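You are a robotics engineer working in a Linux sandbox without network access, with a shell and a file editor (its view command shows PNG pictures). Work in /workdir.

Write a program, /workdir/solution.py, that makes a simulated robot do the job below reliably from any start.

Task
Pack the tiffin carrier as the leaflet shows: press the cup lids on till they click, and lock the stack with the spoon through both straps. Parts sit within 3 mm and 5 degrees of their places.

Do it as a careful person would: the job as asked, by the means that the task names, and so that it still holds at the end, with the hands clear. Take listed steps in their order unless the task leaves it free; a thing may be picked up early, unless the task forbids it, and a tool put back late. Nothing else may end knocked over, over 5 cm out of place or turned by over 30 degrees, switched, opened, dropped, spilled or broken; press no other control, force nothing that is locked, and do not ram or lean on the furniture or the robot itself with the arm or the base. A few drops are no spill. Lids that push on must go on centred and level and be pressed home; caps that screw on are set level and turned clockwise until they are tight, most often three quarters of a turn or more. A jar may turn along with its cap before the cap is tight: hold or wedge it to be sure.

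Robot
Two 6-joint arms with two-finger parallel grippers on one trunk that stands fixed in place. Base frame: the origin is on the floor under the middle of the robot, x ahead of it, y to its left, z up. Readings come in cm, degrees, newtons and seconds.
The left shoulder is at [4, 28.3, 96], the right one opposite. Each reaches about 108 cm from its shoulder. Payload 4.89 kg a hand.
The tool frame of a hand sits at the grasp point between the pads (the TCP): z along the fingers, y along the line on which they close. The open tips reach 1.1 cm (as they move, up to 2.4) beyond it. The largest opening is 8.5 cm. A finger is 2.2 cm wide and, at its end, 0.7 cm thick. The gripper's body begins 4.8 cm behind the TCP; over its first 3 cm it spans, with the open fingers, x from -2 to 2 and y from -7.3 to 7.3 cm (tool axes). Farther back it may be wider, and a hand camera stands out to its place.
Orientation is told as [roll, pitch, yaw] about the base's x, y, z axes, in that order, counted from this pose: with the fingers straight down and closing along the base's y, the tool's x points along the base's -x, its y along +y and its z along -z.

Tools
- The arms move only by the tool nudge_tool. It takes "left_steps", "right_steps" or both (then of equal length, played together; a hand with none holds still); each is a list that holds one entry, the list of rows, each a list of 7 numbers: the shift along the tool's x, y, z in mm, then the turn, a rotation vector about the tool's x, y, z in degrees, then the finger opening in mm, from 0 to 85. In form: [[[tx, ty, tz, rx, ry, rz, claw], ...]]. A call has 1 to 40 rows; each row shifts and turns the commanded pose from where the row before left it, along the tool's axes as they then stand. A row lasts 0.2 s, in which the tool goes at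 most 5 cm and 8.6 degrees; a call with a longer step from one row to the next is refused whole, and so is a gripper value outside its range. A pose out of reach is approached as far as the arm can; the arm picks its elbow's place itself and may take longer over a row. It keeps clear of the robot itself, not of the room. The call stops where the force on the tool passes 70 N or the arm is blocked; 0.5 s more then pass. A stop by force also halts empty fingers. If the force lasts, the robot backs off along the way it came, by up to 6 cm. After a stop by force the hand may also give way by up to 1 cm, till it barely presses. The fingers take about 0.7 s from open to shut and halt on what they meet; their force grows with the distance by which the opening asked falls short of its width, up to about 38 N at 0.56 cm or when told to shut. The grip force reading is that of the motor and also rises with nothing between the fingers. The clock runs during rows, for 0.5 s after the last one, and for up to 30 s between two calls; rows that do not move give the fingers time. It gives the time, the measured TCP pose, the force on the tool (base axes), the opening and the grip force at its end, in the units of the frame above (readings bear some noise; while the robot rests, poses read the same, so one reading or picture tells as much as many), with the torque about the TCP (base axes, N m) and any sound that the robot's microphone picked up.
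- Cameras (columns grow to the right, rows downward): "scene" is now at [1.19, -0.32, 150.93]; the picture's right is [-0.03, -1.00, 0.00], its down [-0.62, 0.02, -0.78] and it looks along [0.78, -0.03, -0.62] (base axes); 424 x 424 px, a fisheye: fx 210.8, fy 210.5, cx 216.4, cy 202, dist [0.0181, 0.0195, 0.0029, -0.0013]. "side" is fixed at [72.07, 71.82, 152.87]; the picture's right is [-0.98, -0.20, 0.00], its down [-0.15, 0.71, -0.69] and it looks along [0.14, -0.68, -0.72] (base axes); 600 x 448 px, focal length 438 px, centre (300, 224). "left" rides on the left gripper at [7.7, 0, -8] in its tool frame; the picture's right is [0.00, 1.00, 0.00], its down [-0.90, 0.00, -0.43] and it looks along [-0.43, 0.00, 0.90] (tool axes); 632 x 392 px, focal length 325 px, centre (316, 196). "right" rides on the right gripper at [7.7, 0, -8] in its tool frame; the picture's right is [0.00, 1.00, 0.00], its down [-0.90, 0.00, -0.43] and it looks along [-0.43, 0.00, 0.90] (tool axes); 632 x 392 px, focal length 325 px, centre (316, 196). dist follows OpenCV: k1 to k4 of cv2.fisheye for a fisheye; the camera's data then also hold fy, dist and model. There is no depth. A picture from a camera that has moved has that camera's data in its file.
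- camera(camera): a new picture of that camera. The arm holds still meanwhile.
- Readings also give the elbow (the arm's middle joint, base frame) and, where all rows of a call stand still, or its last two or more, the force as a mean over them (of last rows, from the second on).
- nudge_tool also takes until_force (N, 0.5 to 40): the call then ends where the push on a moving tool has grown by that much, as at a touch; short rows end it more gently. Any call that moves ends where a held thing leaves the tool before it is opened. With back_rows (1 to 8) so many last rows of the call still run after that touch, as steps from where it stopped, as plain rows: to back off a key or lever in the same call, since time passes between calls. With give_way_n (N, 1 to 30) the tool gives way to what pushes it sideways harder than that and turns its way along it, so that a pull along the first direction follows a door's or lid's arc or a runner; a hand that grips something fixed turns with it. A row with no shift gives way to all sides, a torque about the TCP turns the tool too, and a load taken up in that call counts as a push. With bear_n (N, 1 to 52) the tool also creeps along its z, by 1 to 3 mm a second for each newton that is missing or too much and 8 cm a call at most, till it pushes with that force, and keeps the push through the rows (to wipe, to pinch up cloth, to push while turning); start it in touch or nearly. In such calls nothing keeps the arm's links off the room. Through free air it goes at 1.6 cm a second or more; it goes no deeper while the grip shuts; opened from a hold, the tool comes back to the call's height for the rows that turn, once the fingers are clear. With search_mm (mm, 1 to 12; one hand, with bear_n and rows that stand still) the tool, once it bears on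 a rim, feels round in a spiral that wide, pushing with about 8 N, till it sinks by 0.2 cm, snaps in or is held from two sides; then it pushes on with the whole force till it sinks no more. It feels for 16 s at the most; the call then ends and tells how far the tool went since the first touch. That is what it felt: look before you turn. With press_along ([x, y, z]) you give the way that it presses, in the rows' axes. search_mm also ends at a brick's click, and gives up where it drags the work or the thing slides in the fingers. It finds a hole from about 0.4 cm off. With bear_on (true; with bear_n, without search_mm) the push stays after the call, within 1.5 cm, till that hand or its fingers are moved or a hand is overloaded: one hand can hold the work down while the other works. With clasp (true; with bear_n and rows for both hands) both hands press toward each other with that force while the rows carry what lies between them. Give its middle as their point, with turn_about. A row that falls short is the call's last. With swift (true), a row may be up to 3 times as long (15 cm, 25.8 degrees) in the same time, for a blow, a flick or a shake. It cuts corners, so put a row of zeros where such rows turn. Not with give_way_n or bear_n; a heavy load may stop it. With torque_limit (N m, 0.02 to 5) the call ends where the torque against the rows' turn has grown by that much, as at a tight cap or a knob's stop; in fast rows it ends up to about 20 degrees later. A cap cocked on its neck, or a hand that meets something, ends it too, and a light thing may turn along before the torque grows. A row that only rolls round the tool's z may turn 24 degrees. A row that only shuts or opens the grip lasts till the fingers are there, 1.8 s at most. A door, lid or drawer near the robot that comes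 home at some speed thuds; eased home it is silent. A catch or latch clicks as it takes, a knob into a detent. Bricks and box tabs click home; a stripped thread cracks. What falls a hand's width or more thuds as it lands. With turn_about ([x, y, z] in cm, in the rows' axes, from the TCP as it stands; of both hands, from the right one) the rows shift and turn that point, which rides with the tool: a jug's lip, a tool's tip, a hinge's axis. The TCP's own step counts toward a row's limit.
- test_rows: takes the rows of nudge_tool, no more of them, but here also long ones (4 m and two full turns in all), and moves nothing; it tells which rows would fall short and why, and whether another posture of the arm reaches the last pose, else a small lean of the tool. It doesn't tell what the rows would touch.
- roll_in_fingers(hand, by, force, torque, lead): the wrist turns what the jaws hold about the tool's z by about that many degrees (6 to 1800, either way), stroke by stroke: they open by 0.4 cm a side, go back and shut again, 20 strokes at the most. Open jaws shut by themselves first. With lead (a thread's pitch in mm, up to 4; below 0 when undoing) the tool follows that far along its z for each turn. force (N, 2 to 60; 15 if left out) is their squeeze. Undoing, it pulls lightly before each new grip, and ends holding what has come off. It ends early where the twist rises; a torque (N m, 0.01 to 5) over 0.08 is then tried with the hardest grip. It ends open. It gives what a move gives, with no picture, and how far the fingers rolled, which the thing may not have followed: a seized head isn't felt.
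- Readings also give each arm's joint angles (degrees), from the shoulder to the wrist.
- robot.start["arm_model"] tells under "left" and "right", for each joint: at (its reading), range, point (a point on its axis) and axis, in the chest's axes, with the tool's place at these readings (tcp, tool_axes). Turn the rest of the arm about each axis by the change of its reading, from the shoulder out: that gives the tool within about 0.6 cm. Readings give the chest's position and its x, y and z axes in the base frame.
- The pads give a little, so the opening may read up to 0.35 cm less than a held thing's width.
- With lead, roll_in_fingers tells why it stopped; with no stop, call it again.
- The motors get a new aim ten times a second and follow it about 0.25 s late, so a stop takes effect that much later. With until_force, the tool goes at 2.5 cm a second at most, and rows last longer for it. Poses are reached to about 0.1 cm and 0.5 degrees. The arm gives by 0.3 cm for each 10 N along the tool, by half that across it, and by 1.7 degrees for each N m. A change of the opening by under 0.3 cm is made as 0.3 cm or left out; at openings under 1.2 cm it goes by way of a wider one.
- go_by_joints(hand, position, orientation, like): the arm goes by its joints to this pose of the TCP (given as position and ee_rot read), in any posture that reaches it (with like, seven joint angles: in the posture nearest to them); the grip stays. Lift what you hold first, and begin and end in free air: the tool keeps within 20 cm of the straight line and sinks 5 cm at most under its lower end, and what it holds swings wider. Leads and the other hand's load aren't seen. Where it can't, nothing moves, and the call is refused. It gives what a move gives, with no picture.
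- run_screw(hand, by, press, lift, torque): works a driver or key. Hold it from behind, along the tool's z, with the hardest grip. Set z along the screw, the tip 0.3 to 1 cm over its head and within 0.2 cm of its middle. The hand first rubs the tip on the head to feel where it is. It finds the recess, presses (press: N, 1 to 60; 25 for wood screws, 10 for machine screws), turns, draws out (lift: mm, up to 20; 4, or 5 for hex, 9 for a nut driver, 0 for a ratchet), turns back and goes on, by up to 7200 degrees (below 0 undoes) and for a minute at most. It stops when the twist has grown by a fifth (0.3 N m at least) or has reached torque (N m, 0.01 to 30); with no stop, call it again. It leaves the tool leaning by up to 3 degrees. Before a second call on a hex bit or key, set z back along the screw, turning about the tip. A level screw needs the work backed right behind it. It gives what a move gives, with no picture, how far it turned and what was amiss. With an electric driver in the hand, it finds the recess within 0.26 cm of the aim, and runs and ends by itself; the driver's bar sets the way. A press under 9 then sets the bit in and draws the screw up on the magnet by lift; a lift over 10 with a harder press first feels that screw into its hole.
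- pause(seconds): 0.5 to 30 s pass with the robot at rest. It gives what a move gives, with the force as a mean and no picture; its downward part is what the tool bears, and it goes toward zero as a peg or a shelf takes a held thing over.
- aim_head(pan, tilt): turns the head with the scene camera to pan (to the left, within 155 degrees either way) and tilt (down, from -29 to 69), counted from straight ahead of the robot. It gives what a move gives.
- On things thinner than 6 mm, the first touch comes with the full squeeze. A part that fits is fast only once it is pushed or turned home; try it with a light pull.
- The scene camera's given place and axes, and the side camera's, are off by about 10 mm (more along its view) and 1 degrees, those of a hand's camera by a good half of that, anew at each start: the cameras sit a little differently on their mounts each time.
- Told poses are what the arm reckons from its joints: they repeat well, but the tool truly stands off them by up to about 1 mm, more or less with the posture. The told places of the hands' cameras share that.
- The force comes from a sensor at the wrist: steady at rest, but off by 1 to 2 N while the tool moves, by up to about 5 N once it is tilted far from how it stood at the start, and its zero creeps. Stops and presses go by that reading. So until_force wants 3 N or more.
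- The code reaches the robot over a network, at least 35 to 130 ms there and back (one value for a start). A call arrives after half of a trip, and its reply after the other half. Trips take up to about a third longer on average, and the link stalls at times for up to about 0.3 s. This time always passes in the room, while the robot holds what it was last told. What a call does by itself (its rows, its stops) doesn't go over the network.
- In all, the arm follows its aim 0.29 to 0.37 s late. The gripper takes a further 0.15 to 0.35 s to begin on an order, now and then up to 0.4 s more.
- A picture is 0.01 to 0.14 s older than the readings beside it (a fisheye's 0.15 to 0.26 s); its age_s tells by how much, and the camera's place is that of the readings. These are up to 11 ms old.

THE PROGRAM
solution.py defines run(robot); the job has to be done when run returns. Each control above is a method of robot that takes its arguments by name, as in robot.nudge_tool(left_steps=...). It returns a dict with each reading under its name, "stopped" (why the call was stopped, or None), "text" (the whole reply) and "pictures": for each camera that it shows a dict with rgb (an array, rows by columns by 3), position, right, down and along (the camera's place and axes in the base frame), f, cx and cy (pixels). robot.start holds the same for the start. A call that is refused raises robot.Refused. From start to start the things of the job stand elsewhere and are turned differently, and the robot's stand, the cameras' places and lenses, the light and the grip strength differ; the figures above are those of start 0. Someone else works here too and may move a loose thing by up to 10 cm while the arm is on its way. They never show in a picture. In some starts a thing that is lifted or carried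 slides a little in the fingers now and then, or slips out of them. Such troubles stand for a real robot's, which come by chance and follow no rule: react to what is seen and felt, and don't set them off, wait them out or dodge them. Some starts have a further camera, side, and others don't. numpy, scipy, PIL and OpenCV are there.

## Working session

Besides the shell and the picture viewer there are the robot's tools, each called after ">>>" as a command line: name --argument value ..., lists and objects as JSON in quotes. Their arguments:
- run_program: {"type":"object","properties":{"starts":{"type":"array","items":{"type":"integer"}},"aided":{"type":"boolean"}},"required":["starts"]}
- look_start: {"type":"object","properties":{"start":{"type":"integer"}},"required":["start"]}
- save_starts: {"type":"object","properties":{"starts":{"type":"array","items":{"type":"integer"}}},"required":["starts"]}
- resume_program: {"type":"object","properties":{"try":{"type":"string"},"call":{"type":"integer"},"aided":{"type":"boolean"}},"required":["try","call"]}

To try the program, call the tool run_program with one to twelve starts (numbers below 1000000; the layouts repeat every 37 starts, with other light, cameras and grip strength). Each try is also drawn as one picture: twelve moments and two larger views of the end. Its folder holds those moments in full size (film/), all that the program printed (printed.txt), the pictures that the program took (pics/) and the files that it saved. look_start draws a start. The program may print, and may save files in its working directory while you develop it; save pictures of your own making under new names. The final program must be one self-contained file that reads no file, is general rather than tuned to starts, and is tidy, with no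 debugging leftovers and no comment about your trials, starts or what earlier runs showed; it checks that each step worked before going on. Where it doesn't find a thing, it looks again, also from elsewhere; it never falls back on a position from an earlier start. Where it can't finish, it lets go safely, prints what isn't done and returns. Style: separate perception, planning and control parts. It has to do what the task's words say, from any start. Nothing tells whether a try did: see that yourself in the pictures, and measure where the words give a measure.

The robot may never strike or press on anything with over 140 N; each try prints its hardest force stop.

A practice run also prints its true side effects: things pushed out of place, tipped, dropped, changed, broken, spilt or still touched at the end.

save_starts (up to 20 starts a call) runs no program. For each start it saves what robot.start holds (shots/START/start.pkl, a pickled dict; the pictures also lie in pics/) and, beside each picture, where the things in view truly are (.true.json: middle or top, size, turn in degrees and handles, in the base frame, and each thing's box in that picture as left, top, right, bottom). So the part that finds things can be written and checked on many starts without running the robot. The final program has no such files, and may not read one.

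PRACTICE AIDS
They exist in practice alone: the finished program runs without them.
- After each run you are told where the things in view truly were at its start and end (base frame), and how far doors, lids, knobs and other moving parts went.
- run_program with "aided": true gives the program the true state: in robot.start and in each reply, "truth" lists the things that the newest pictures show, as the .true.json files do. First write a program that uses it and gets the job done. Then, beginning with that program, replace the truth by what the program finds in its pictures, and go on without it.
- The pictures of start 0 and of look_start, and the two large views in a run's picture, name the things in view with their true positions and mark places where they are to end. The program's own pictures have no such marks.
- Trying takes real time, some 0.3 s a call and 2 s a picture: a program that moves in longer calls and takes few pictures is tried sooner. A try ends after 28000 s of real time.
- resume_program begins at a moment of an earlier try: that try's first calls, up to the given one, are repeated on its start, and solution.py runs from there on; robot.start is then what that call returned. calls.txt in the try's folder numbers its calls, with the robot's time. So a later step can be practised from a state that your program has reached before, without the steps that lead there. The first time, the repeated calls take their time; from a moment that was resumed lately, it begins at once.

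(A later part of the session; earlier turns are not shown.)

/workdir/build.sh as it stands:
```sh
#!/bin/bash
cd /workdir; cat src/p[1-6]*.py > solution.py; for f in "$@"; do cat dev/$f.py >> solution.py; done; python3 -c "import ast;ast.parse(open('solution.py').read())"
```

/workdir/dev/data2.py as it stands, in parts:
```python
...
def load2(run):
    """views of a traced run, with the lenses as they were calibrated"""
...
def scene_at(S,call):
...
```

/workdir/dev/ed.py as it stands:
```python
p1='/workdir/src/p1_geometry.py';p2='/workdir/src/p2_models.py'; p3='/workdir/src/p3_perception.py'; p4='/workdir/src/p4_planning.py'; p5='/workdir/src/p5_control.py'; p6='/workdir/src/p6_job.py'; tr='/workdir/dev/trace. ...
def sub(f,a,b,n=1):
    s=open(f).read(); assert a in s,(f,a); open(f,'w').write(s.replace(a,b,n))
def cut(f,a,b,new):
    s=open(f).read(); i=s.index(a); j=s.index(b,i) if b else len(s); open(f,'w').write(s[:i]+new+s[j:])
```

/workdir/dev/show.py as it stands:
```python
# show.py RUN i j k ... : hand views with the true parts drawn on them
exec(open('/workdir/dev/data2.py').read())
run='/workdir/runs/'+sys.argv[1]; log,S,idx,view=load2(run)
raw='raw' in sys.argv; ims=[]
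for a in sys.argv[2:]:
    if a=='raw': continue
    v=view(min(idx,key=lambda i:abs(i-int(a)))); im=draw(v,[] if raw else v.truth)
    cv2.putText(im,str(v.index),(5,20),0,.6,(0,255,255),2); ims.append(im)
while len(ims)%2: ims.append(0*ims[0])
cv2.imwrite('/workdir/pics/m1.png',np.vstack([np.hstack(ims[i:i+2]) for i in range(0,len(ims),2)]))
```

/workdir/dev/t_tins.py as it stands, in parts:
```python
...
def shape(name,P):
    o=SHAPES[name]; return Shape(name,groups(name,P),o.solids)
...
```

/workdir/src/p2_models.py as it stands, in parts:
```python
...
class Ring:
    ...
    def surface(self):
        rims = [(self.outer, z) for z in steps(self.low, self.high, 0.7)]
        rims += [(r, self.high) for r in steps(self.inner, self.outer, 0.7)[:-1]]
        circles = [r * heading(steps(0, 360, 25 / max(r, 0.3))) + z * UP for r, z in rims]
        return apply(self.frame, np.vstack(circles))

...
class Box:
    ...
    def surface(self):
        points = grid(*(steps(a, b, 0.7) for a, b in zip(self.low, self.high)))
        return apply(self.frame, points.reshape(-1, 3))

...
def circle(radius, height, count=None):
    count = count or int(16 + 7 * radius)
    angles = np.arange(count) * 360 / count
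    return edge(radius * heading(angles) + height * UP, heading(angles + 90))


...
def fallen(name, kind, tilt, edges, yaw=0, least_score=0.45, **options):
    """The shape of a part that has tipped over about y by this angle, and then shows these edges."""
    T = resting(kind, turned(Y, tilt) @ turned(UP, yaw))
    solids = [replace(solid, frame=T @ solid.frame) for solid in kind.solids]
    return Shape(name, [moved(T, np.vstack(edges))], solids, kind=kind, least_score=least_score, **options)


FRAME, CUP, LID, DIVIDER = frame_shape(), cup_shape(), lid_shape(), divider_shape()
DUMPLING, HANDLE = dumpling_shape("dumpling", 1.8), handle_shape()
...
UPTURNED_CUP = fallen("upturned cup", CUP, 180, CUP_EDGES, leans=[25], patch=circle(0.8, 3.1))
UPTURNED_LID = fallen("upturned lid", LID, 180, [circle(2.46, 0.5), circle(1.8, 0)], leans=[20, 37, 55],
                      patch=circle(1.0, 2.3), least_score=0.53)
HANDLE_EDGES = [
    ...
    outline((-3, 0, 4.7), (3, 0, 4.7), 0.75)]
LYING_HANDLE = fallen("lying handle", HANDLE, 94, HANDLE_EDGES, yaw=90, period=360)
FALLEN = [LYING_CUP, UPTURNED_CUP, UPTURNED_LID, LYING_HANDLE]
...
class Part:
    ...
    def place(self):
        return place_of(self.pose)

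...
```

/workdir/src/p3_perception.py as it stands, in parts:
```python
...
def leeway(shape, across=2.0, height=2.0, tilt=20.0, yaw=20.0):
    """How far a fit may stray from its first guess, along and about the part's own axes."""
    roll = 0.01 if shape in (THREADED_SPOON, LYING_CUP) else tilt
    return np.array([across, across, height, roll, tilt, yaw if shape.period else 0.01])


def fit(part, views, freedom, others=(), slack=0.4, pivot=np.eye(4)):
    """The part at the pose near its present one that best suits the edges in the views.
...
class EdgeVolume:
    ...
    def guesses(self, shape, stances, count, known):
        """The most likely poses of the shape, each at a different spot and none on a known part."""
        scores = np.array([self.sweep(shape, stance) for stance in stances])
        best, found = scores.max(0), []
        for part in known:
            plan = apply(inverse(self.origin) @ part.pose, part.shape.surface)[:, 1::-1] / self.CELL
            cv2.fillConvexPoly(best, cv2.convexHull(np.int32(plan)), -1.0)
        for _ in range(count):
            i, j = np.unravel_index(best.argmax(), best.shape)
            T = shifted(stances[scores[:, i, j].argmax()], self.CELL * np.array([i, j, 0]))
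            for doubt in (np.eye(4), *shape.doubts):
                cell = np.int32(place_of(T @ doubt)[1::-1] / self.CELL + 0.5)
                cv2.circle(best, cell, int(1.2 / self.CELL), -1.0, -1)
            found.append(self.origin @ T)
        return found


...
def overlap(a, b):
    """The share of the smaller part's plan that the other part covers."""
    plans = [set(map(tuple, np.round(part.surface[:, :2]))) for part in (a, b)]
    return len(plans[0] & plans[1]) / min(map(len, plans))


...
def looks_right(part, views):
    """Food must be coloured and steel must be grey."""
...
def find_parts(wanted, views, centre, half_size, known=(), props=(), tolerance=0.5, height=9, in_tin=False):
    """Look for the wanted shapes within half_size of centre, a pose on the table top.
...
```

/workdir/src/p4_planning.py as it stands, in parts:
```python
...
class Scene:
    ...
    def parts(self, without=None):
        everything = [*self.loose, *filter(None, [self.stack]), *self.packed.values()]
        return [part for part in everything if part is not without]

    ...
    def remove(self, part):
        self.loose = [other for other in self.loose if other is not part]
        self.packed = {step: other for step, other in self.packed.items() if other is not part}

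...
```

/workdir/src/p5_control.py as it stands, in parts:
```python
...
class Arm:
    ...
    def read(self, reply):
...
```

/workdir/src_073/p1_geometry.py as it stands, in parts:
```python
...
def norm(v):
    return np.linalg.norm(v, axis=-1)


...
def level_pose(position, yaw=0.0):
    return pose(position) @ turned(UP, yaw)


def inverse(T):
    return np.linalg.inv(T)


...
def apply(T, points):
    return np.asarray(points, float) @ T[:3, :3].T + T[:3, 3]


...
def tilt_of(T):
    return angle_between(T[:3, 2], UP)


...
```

```bash
cd /workdir; export OMP_NUM_THREADS=1; for r in 15 17 20; do echo == $r; n=$(grep -n -m1 -E "upturned" runs/076_start$r/out.txt | cut -d: -f1); sed -n "$((n-1)),$((n+13))p" runs/076_start$r/out.txt | grep -v "stack 3" | cut -c1-170; tail -1 runs/076_start$r/out.txt; done
```

```text
== 15
[258]    now missing ['lid'] cover s0.60 tilt 0.0/0 err [-0.06  0.09  0.  ]
Setback: the hands couldn't get at the upturned lid.
[258] look over [ 78.45 -38.8   96.71] ['lid']
[268]    now missing ['lid'] cover s0.60 tilt 0.0/0 err [-0.06  0.09  0.  ]
[268] look over [72.59  0.41 76.26] ['lid']
[281]    now missing ['lid'] cover s0.60 tilt 0.0/0 err [-0.06  0.09  0.  ]
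Setback: the hands couldn't get at the upturned lid.
[281] look over [75.8  -5.75 96.69] ['lid']
[294]    now missing ['lid'] cover s0.60 tilt 0.0/0 err [-0.06  0.09  0.  ]
[294] look over [72.59  0.41 76.25] ['lid']
[307]    now missing ['lid'] cover s0.60 tilt 0.0/0 err [-0.06  0.09  0.  ]
Setback: the hands couldn't get at the upturned lid.
[307] look over [75.76 -5.69 96.76] ['lid']
[320]    now missing ['lid'] cover s0.60 tilt 0.0/0 err [-0.06  0.09  0.  ]
[320] look over [72.59  0.41 76.26] ['lid']
[830] END t=4117 cpu=2832 sim=2469
== 17
[223] look over [ 71.53 -11.66  97.24] ['lid']
[233]    now missing [] upturned lid s0.61 tilt 38.8/141 err [-0.43 -0.63  0.23]
[233] PICK upturned lid [ 72.77 -15.73  74.43] right slant 75 merit 0.92 t=429 sim=559
[236]    follow 1 False upturned lid s0.61 tilt 38.8/141 err [-0.43 -0.63  0.23] raw s0.00 z 74.43 t 38.8
Setback: the upturned lid isn't where it was.
[244]   SEAT green relish s0.77 off [0.   0.01 0.  ] tilt 0.6 yaw 0.0 misfit 0.12 true [0. 0. 0.] 0
[244]   SEAT red relish s0.75 off [ 0.03 -0.08 -0.01] tilt 0.3 yaw -0.0 misfit 0.28 true [-0.02 -0.05  0.  ] 0
[244]   SEAT yellow relish s0.72 off [ 0.02 -0.03  0.01] tilt 1.0 yaw 0.0 misfit 0.21 true [-0.08  0.05  0.  ] 0
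[244] look over [ 71.21 -18.72  85.93] ['lid']
[255]    now missing [] upturned lid s0.57 tilt 36.4/141 err [-0.41 -0.59  0.13]
[255] PICK upturned lid [ 72.79 -15.69  74.33] right slant 75 merit 0.89 t=461 sim=603
[258]    follow 1 False upturned lid s0.57 tilt 36.4/141 err [-0.41 -0.59  0.13] raw s0.00 z 74.33 t 36.4
Setback: the upturned lid isn't where it was.
[751] END t=1140 cpu=222 sim=1569
== 20
[254] look over [ 71.85 -17.6   96.87] ['lid']
[264]    now missing [] upturned lid s0.70 tilt 37.1/141 err [-0.57 -0.27  0.2 ]
[264] PICK upturned lid [ 78.93 -14.07  74.4 ] right slant 25 merit 0.77 t=468 sim=600
[269]    follow 2 True upturned lid s0.75 tilt 37.6/141 err [-0.55 -0.21  0.16] raw s0.75 z 74.36 t 37.6
[277]    held upturned lid s0.50 tilt 0.5/178 err [ 0.07  0.03 -0.01] moved [-0.01  0.01  0.    0.    0.   -0.85]
[280]    lowered 0.02 miss [ 0.06 -0.01  0.02] F [-0.4 -1.8  1.5] w 4.83
Setback: the lid had fallen over.
[294]   SEAT green relish s0.75 off [0.04 0.03 0.03] tilt 0.8 yaw 0.0 misfit 0.18 true [0.06 0.1  0.  ] 0
[294]   SEAT red relish s0.74 off [-0.01 -0.06  0.04] tilt 0.4 yaw -0.0 misfit 0.20 true [ 0.06 -0.    0.  ] 0
[294]   SEAT yellow relish s0.75 off [ 0.01 -0.08  0.04] tilt 0.9 yaw 0.0 misfit 0.27 true [-0.01  0.    0.  ] 0
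[294] look over [ 84.1  -10.42  85.85] []
[305]    now missing [] upturned lid s0.76 tilt 0.0/180 err [ 0.07 -0.11  0.  ]
[305] PICK upturned lid [84.07 -7.51 74.  ] right slant 48 merit 1.03 t=514 sim=680
[310]    follow 2 True upturned lid s0.60 tilt 0.0/180 err [ 0.05 -0.2  -0.  ] raw s0.61 z 73.96 t 0.1
[1378] END t=1638 cpu=203 sim=2611
```

```bash
cd /workdir; export OMP_NUM_THREADS=1; sed -n '/^\[310\]/,$p' runs/076_start20/out.txt | grep -v -E "stack 3|SEAT" | head -14 | cut -c1-170; echo; grep -v -E "stack |SEAT" runs/076_start15/out.txt | grep -B9 -m1 "upturned" | cut -c1-150; python3 dev/show.py 076_start15 254 279 raw; cp pics/m1.png pics/a.png;  python3 dev/show.py 076_start17 231 236 raw; python3 -c "
import cv2,numpy as np
cv2.imwrite('pics/m2.png',np.vstack([cv2.imread('pics/a.png'),cv2.imread('pics/m1.png')]))"
```

```text
[310]    follow 2 True upturned lid s0.60 tilt 0.0/180 err [ 0.05 -0.2  -0.  ] raw s0.61 z 73.96 t 0.1
Setback: there is no clear way.
[318]    held upturned lid s0.54 tilt 0.3/180 err [-0.   -0.17 -0.08] moved [ 0.03  0.    0.   -0.    0.    0.06]
[321]    lowered -0.03 miss [ 0.03 -0.   -0.03] F [-0.1 -1.6  2.2] w 4.89
[335] look over [84.09 -7.6  73.97] []
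[346]    now missing [] upturned lid s0.76 tilt 0.0/180 err [ 0.01 -0.14  0.  ]
[346] look over [83.94 -8.52 80.25] []
[356]    now missing [] upturned lid s0.77 tilt 0.0/180 err [ 0.03 -0.13  0.  ]
[356] PICK upturned lid [84.13 -7.53 74.  ] right slant 48 merit 1.03 t=575 sim=768
[362]    follow 2 True upturned lid s0.58 tilt 0.0/180 err [-0.01 -0.16 -0.  ] raw s0.60 z 73.97 t 0.1
Setback: there is no clear way.
[370]    held upturned lid s0.50 tilt 0.6/179 err [ 0.01 -0.22 -0.08] moved [ 0.08 -0.    0.    0.    0.   -0.83]
[373]    lowered -0.00 miss [-0.04 -0.01 -0.  ] F [-0.1 -2.2  1.9] w 4.89
[387] look over [84.05 -7.58 73.99] []

[219]   stock
[219] PICK lid [ 73.53 -33.9   75.6 ] right slant 8 merit 0.80 t=451 sim=551
[224]    follow 2 True lid s0.73 tilt 0.0 at [ 73.57 -33.91  75.6 ] raw s0.75 z 75.64 t 0.3
[230]    REPLY  thud
Setback: TEST lid.
[238] look over [ 72.31 -24.88  94.07] ['lid']
[248]    now missing ['lid'] cover s0.60 tilt 0.0/0 err [-0.06  0.09  0.  ]
[248] look over [ 73.57 -33.91  75.6 ] ['lid']
[258]    now missing ['lid'] cover s0.60 tilt 0.0/0 err [-0.06  0.09  0.  ]
Setback: the hands couldn't get at the upturned lid.
```

View /workdir/pics/m2.png

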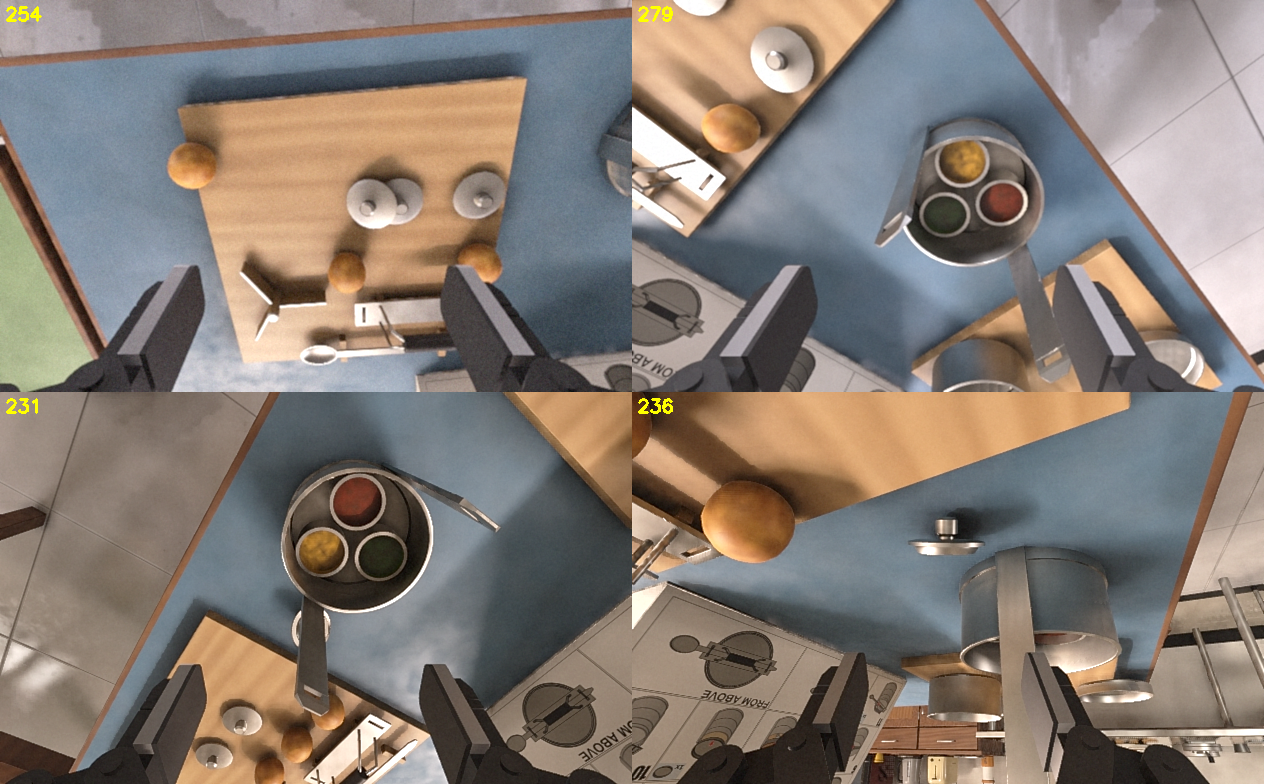

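```bash
cd /workdir; export OMP_NUM_THREADS=1; F='stack |SEAT|held |lowered'; grep -v -E "$F" runs/076_start14/out.txt | grep -B4 -A2 -m1 "get at the rolled" | cut -c1-150;  grep -v -E "$F" runs/076_start14/out.txt | grep -A3 "TEST spoon" | cut -c1-150; echo; grep -v -E "$F" runs/076_start23/out.txt | grep -B6 -A2 "lying handle isn" | cut -c1-150; echo; grep -v -E "$F" runs/076_start25/out.txt | grep -B3 -m1 "get at the spoon" | cut -c1-150; echo;  grep -v -E "$F" runs/076_start21/out.txt | grep -B5 -m1 "close on the div" | cut -c1-150
```

```text
Setback: the dumpling slipped out of the fingers.
[580] look over [ 75.08 -16.96  97.32] ['dumpling']
[591]    now missing [] dumpling s0.79 tilt 0.5/75 err [-0.13 -0.03  0.09]
[598] ROLL (74, 35) 3 dumpling s0.69 tilt 0.0/75 err [-0.09  0.03  0.1 ]
Setback: the hands couldn't get at the rolled dumpling.
[598] look over [ 93.33 -12.45  82.33] ['dumpling']
[612]    now missing [] dumpling s0.86 tilt 0.4/75 err [-0.14 -0.02  0.14]
Setback: TEST spoon.
[1170] look over [ 91.   -38.75  91.22] ['spoon']
[1184]    now missing ['spoon'] 
[1184] look over [ 97.84 -41.42  76.8 ] ['spoon']

[736]    REPLY  thud
Setback: TEST handle.
[742] look over [ 87.53 -33.15  98.24] ['handle']
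[753]    now missing [] lying handle s0.49 tilt 12.8 at [ 87.   -32.79  75.94]
[753] PICK lying handle [ 87.   -32.79  75.94] right slant 0 merit 0.63 t=1105 sim=1652
[758]    follow 1 False lying handle s0.39 tilt 12.8 at [ 87.   -32.97  75.93] raw s0.28 z 75.93 t 12.7
Setback: the lying handle isn't where it was.
[766] look over [ 83.57 -32.62  82.15] ['handle']
[777]    now missing ['handle'] spoon s0.64 tilt 0.0/0 err [ 0.05  0.1  -0.  ] yaw 0.4

[831] look over [ 96.88 -39.63  92.7 ] ['spoon']
[842]    now missing [] spoon s0.70 tilt 3.5/180 err [-0.03 -0.01 -0.58] yaw -0.3
[842]   stock
Setback: the hands couldn't get at the spoon.

[448] look over [ 75.72 -49.16  95.62] ['divider']
[459]    now missing [] divider s0.48 tilt 32.1/147 err [-2.   -1.91  2.13] yaw 51.1
[459]   stock
[459] PICK divider [ 75.14 -61.33  75.73] right slant 0 merit 1.68 t=815 sim=1082
[464]    follow 2 True divider s0.51 tilt 32.5/147 err [-2.   -1.84  2.11] yaw 51.2 raw s0.51 z 75.71 t 32.5
Setback: the fingers didn't close on the divider.
```

```bash
cd /workdir; export OMP_NUM_THREADS=1; for a in "076_start14 594 1180" "076_start23 749 775" "076_start21 455 464"; do python3 dev/show.py $a raw; cp pics/m1.png "pics/s_${a:9:2}.png"; done; python3 dev/show.py 076_start25 836 840 raw; python3 -c "
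import cv2,numpy as np
im=np.vstack([cv2.imread(f'pics/{n}.png') for n in ('s_14','s_23','s_21','m1')]); cv2.imwrite('pics/m2.png',cv2.resize(im,None,fx=.8,fy=.8,interpolation=cv2.INTER_AREA))"
```

```text
(no output)
```

View /workdir/pics/m2.png

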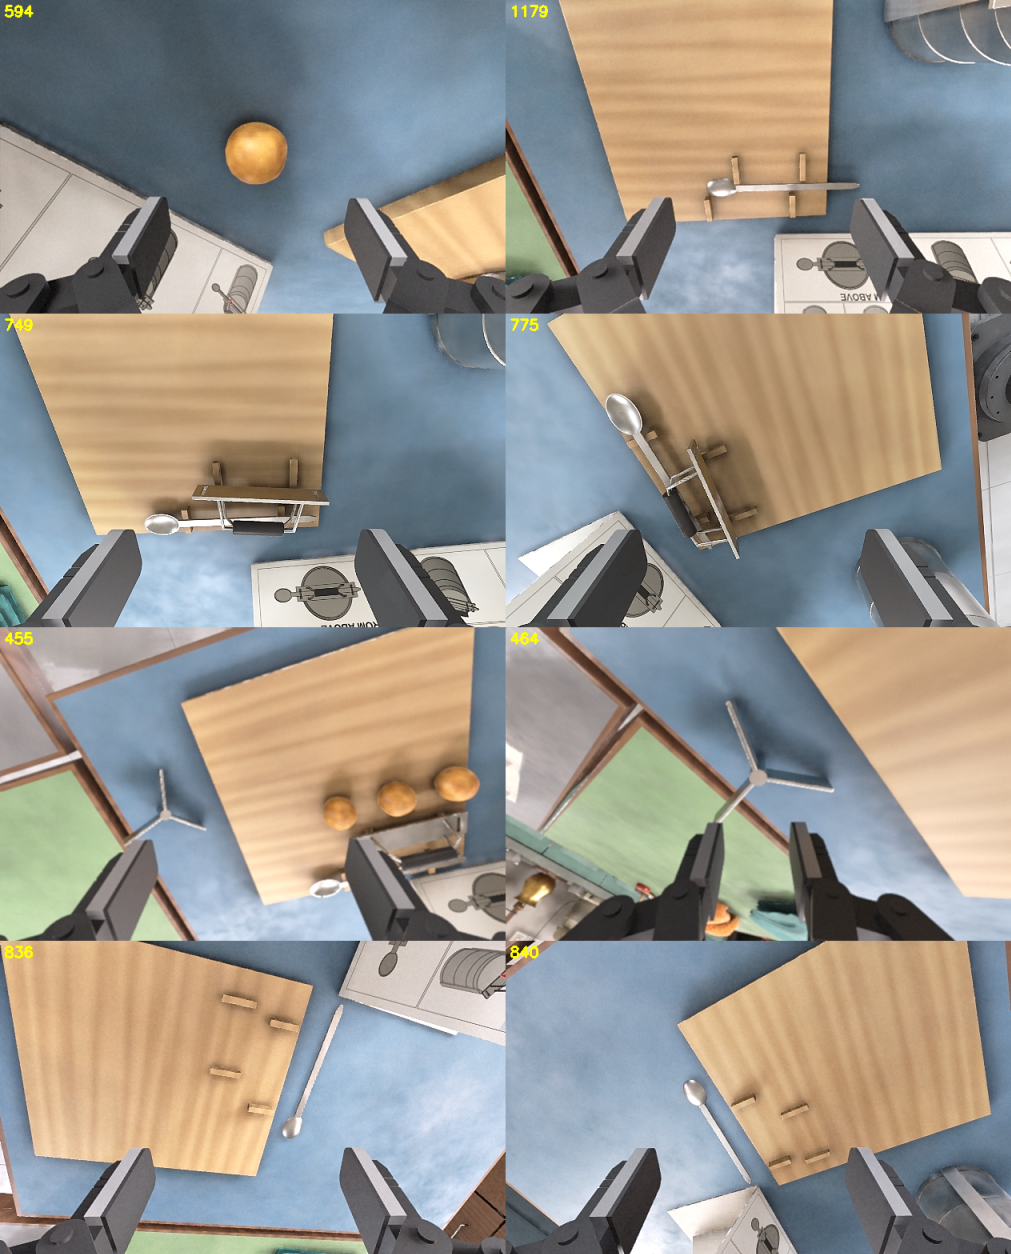

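```bash
cd /workdir; export OMP_NUM_THREADS=1; python3 - <<'E'
exec(open('/workdir/dev/ed.py').read())
sub(p2,'''UPTURNED_LID = fallen("upturned lid", LID, 180, [circle(2.46, 0.5), circle(1.8, 0)], leans=[20, 37, 55],
                      patch=circle(1.0, 2.3), least_score=0.53)''','''UPTURNED_LID = fallen("upturned lid", LID, 180, [circle(2.46, 0.5), circle(1.8, 0), LID.edges],
                      leans=[20, 37, 55], patch=circle(1.0, 2.3), least_score=0.53)''')
sub(p2,'HANDLE_EDGES, yaw=90, period=360)','HANDLE_EDGES, yaw=90, period=360, leans=[30])')
sub(p3,'''        """The most likely poses of the shape, each at a different spot and none on a known part."""''','''        """The most likely poses of the shape, each at a different spot and none on the core of a known part."""''')
sub(p3,'''            plan = apply(inverse(self.origin) @ part.pose, part.shape.surface)[:, 1::-1] / self.CELL
''','''            plan = apply(inverse(self.origin) @ part.pose, 0.6 * part.shape.surface)[:, 1::-1] / self.CELL
''')
E
./build.sh; cat > /tmp/t2.py <<'E'
exec(open('/workdir/dev/data2.py').read())
import time
def case(run,a,b,spot,shape,gone,show=False):
    global refined
    log,S,idx,view=load2('/workdir/runs/'+run); sc=scene_at(S,a); vs=[view(i) for i in idx if a<=i<=b]
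    sc.remove(min((p for p in sc.loose if p.shape.kind is shape),key=lambda p:norm(p.place[:2]-gone)))
    _ref=refined
    def refined(sh,g,v,k):
        p=_ref(sh,g,v,k)
        if show and p.score>.45: print('   ',sh.name,p.place.round(1),round(p.score,2),'tilt',round(tilt_of(p.pose)),'low',round(p.surface[:,2].min()-74,2),'ov',round(max(overlap(p,o) for o in k),2),looks_right(p,v))
        return p
    t=time.time(); f=find_parts([shape],vs,level_pose([*spot,74],0),22,sc.parts(),sc.boards); refined=_ref
    print(run,[(p.shape.name,p.place.round(1),round(p.score,2),round(tilt_of(p.pose))) for p in f],'%.0fs'%(time.time()-t))
    return sc,f,view
if __name__=='__main__':
    case('076_start15',239,248,[72.3,-24.9],LID,[73.5,-33.9],True)
    sc,f,view=case('076_start17',224,233,[71.5,-11.7],LID,[73.3,-20.4]); print(' side view',fit(f[0],[view(236)],leeway(f[0].shape,height=.1,tilt=.7),slack=.5).score)
    case('076_start20',295,305,[84.1,-10.4],LID,[79,-14])
    case('076_start20',255,264,[71.85,-17.6],LID,[73.7,-26.5])
    case('076_start23',743,753,[87.5,-33.1],HANDLE,[87,-33],True)
    case('076_start23',767,777,[83.6,-32.6],HANDLE,[87,-33])
E
python3 /tmp/t2.py 2>&1 | cut -c1-200
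```

```text
    lid [ 73.2 -28.5  76.4] 0.55 tilt 25 low 1.63 ov 0.44 True
    lid [ 73.2 -28.5  76.4] 0.55 tilt 25 low 1.63 ov 0.44 True
    lid [ 73.4 -18.3  75.7] 0.5 tilt 1 low 1.64 ov 1.0 True
    upturned lid [ 73.3 -28.1  75.6] 0.52 tilt 26 low 1.37 ov 0.42 True
    upturned lid [ 73.4 -18.3  74.8] 0.47 tilt 1 low 0.76 ov 1.0 True
076_start15 [] 1s
076_start17 [('upturned lid', array([ 72.8, -15.7,  74.4]), np.float64(0.63), 39)] 1s
 side view 0.3908651877078629
076_start20 [('upturned lid', array([84.1, -7.5, 74.1]), np.float64(0.78), 1)] 1s
076_start20 [('upturned lid', array([ 78.9, -14.1,  74.5]), np.float64(0.64), 38)] 1s
    lying handle [ 91.6 -32.6  77. ] 0.75 tilt 12 low 2.42 ov 0.3 True
    lying handle [ 90.5 -32.8  76.1] 0.55 tilt 8 low 2.42 ov 0.2 True
    lying handle [ 87.  -32.7  75.9] 0.48 tilt 13 low 2.01 ov 0.0 True
    lying handle [ 86.5 -32.   76.2] 0.56 tilt 5 low 2.42 ov 0.0 True
    lying handle [ 89.6 -32.3  75.7] 0.55 tilt 22 low 1.46 ov 0.1 True
    lying handle [ 91.7 -32.6  77. ] 0.74 tilt 12 low 2.42 ov 0.3 True
    lying handle [ 89.3 -31.8  75.7] 0.49 tilt 27 low 1.21 ov 0.08 True
076_start23 [('lying handle', array([ 89.6, -32.3,  75.7]), np.float64(0.55), 22)] 2s
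076_start23 [] 2s
```

```bash
cd /workdir; wc -l src/*; cat /tmp/t2.py; cat dev/ed.py; diff -r src_073 src | wc -l
```

```text
   119 src/p1_geometry.py
   384 src/p2_models.py
   528 src/p3_perception.py
   512 src/p4_planning.py
   204 src/p5_control.py
   564 src/p6_job.py
  2311 total
exec(open('/workdir/dev/data2.py').read())
import time
def case(run,a,b,spot,shape,gone,show=False):
    global refined
    log,S,idx,view=load2('/workdir/runs/'+run); sc=scene_at(S,a); vs=[view(i) for i in idx if a<=i<=b]
    sc.remove(min((p for p in sc.loose if p.shape.kind is shape),key=lambda p:norm(p.place[:2]-gone)))
    _ref=refined
    def refined(sh,g,v,k):
        p=_ref(sh,g,v,k)
        if show and p.score>.45: print('   ',sh.name,p.place.round(1),round(p.score,2),'tilt',round(tilt_of(p.pose)),'low',round(p.surface[:,2].min()-74,2),'ov',round(max(overlap(p,o) for o in k),2),looks_right(p,v))
        return p
    t=time.time(); f=find_parts([shape],vs,level_pose([*spot,74],0),22,sc.parts(),sc.boards); refined=_ref
    print(run,[(p.shape.name,p.place.round(1),round(p.score,2),round(tilt_of(p.pose))) for p in f],'%.0fs'%(time.time()-t))
    return sc,f,view
if __name__=='__main__':
    case('076_start15',239,248,[72.3,-24.9],LID,[73.5,-33.9],True)
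    sc,f,view=case('076_start17',224,233,[71.5,-11.7],LID,[73.3,-20.4]); print(' side view',fit(f[0],[view(236)],leeway(f[0].shape,height=.1,tilt=.7),slack=.5).score)
    case('076_start20',295,305,[84.1,-10.4],LID,[79,-14])
    case('076_start20',255,264,[71.85,-17.6],LID,[73.7,-26.5])
    case('076_start23',743,753,[87.5,-33.1],HANDLE,[87,-33],True)
    case('076_start23',767,777,[83.6,-32.6],HANDLE,[87,-33])
p1='/workdir/src/p1_geometry.py';p2='/workdir/src/p2_models.py'; p3='/workdir/src/p3_perception.py'; p4='/workdir/src/p4_planning.py'; p5='/workdir/src/p5_control.py'; p6='/workdir/src/p6_job.py'; tr='/workdir/dev/trace.py'
def sub(f,a,b,n=1):
    s=open(f).read(); assert a in s,(f,a); open(f,'w').write(s.replace(a,b,n))
def cut(f,a,b,new):
    s=open(f).read(); i=s.index(a); j=s.index(b,i) if b else len(s); open(f,'w').write(s[:i]+new+s[j:])
215
```

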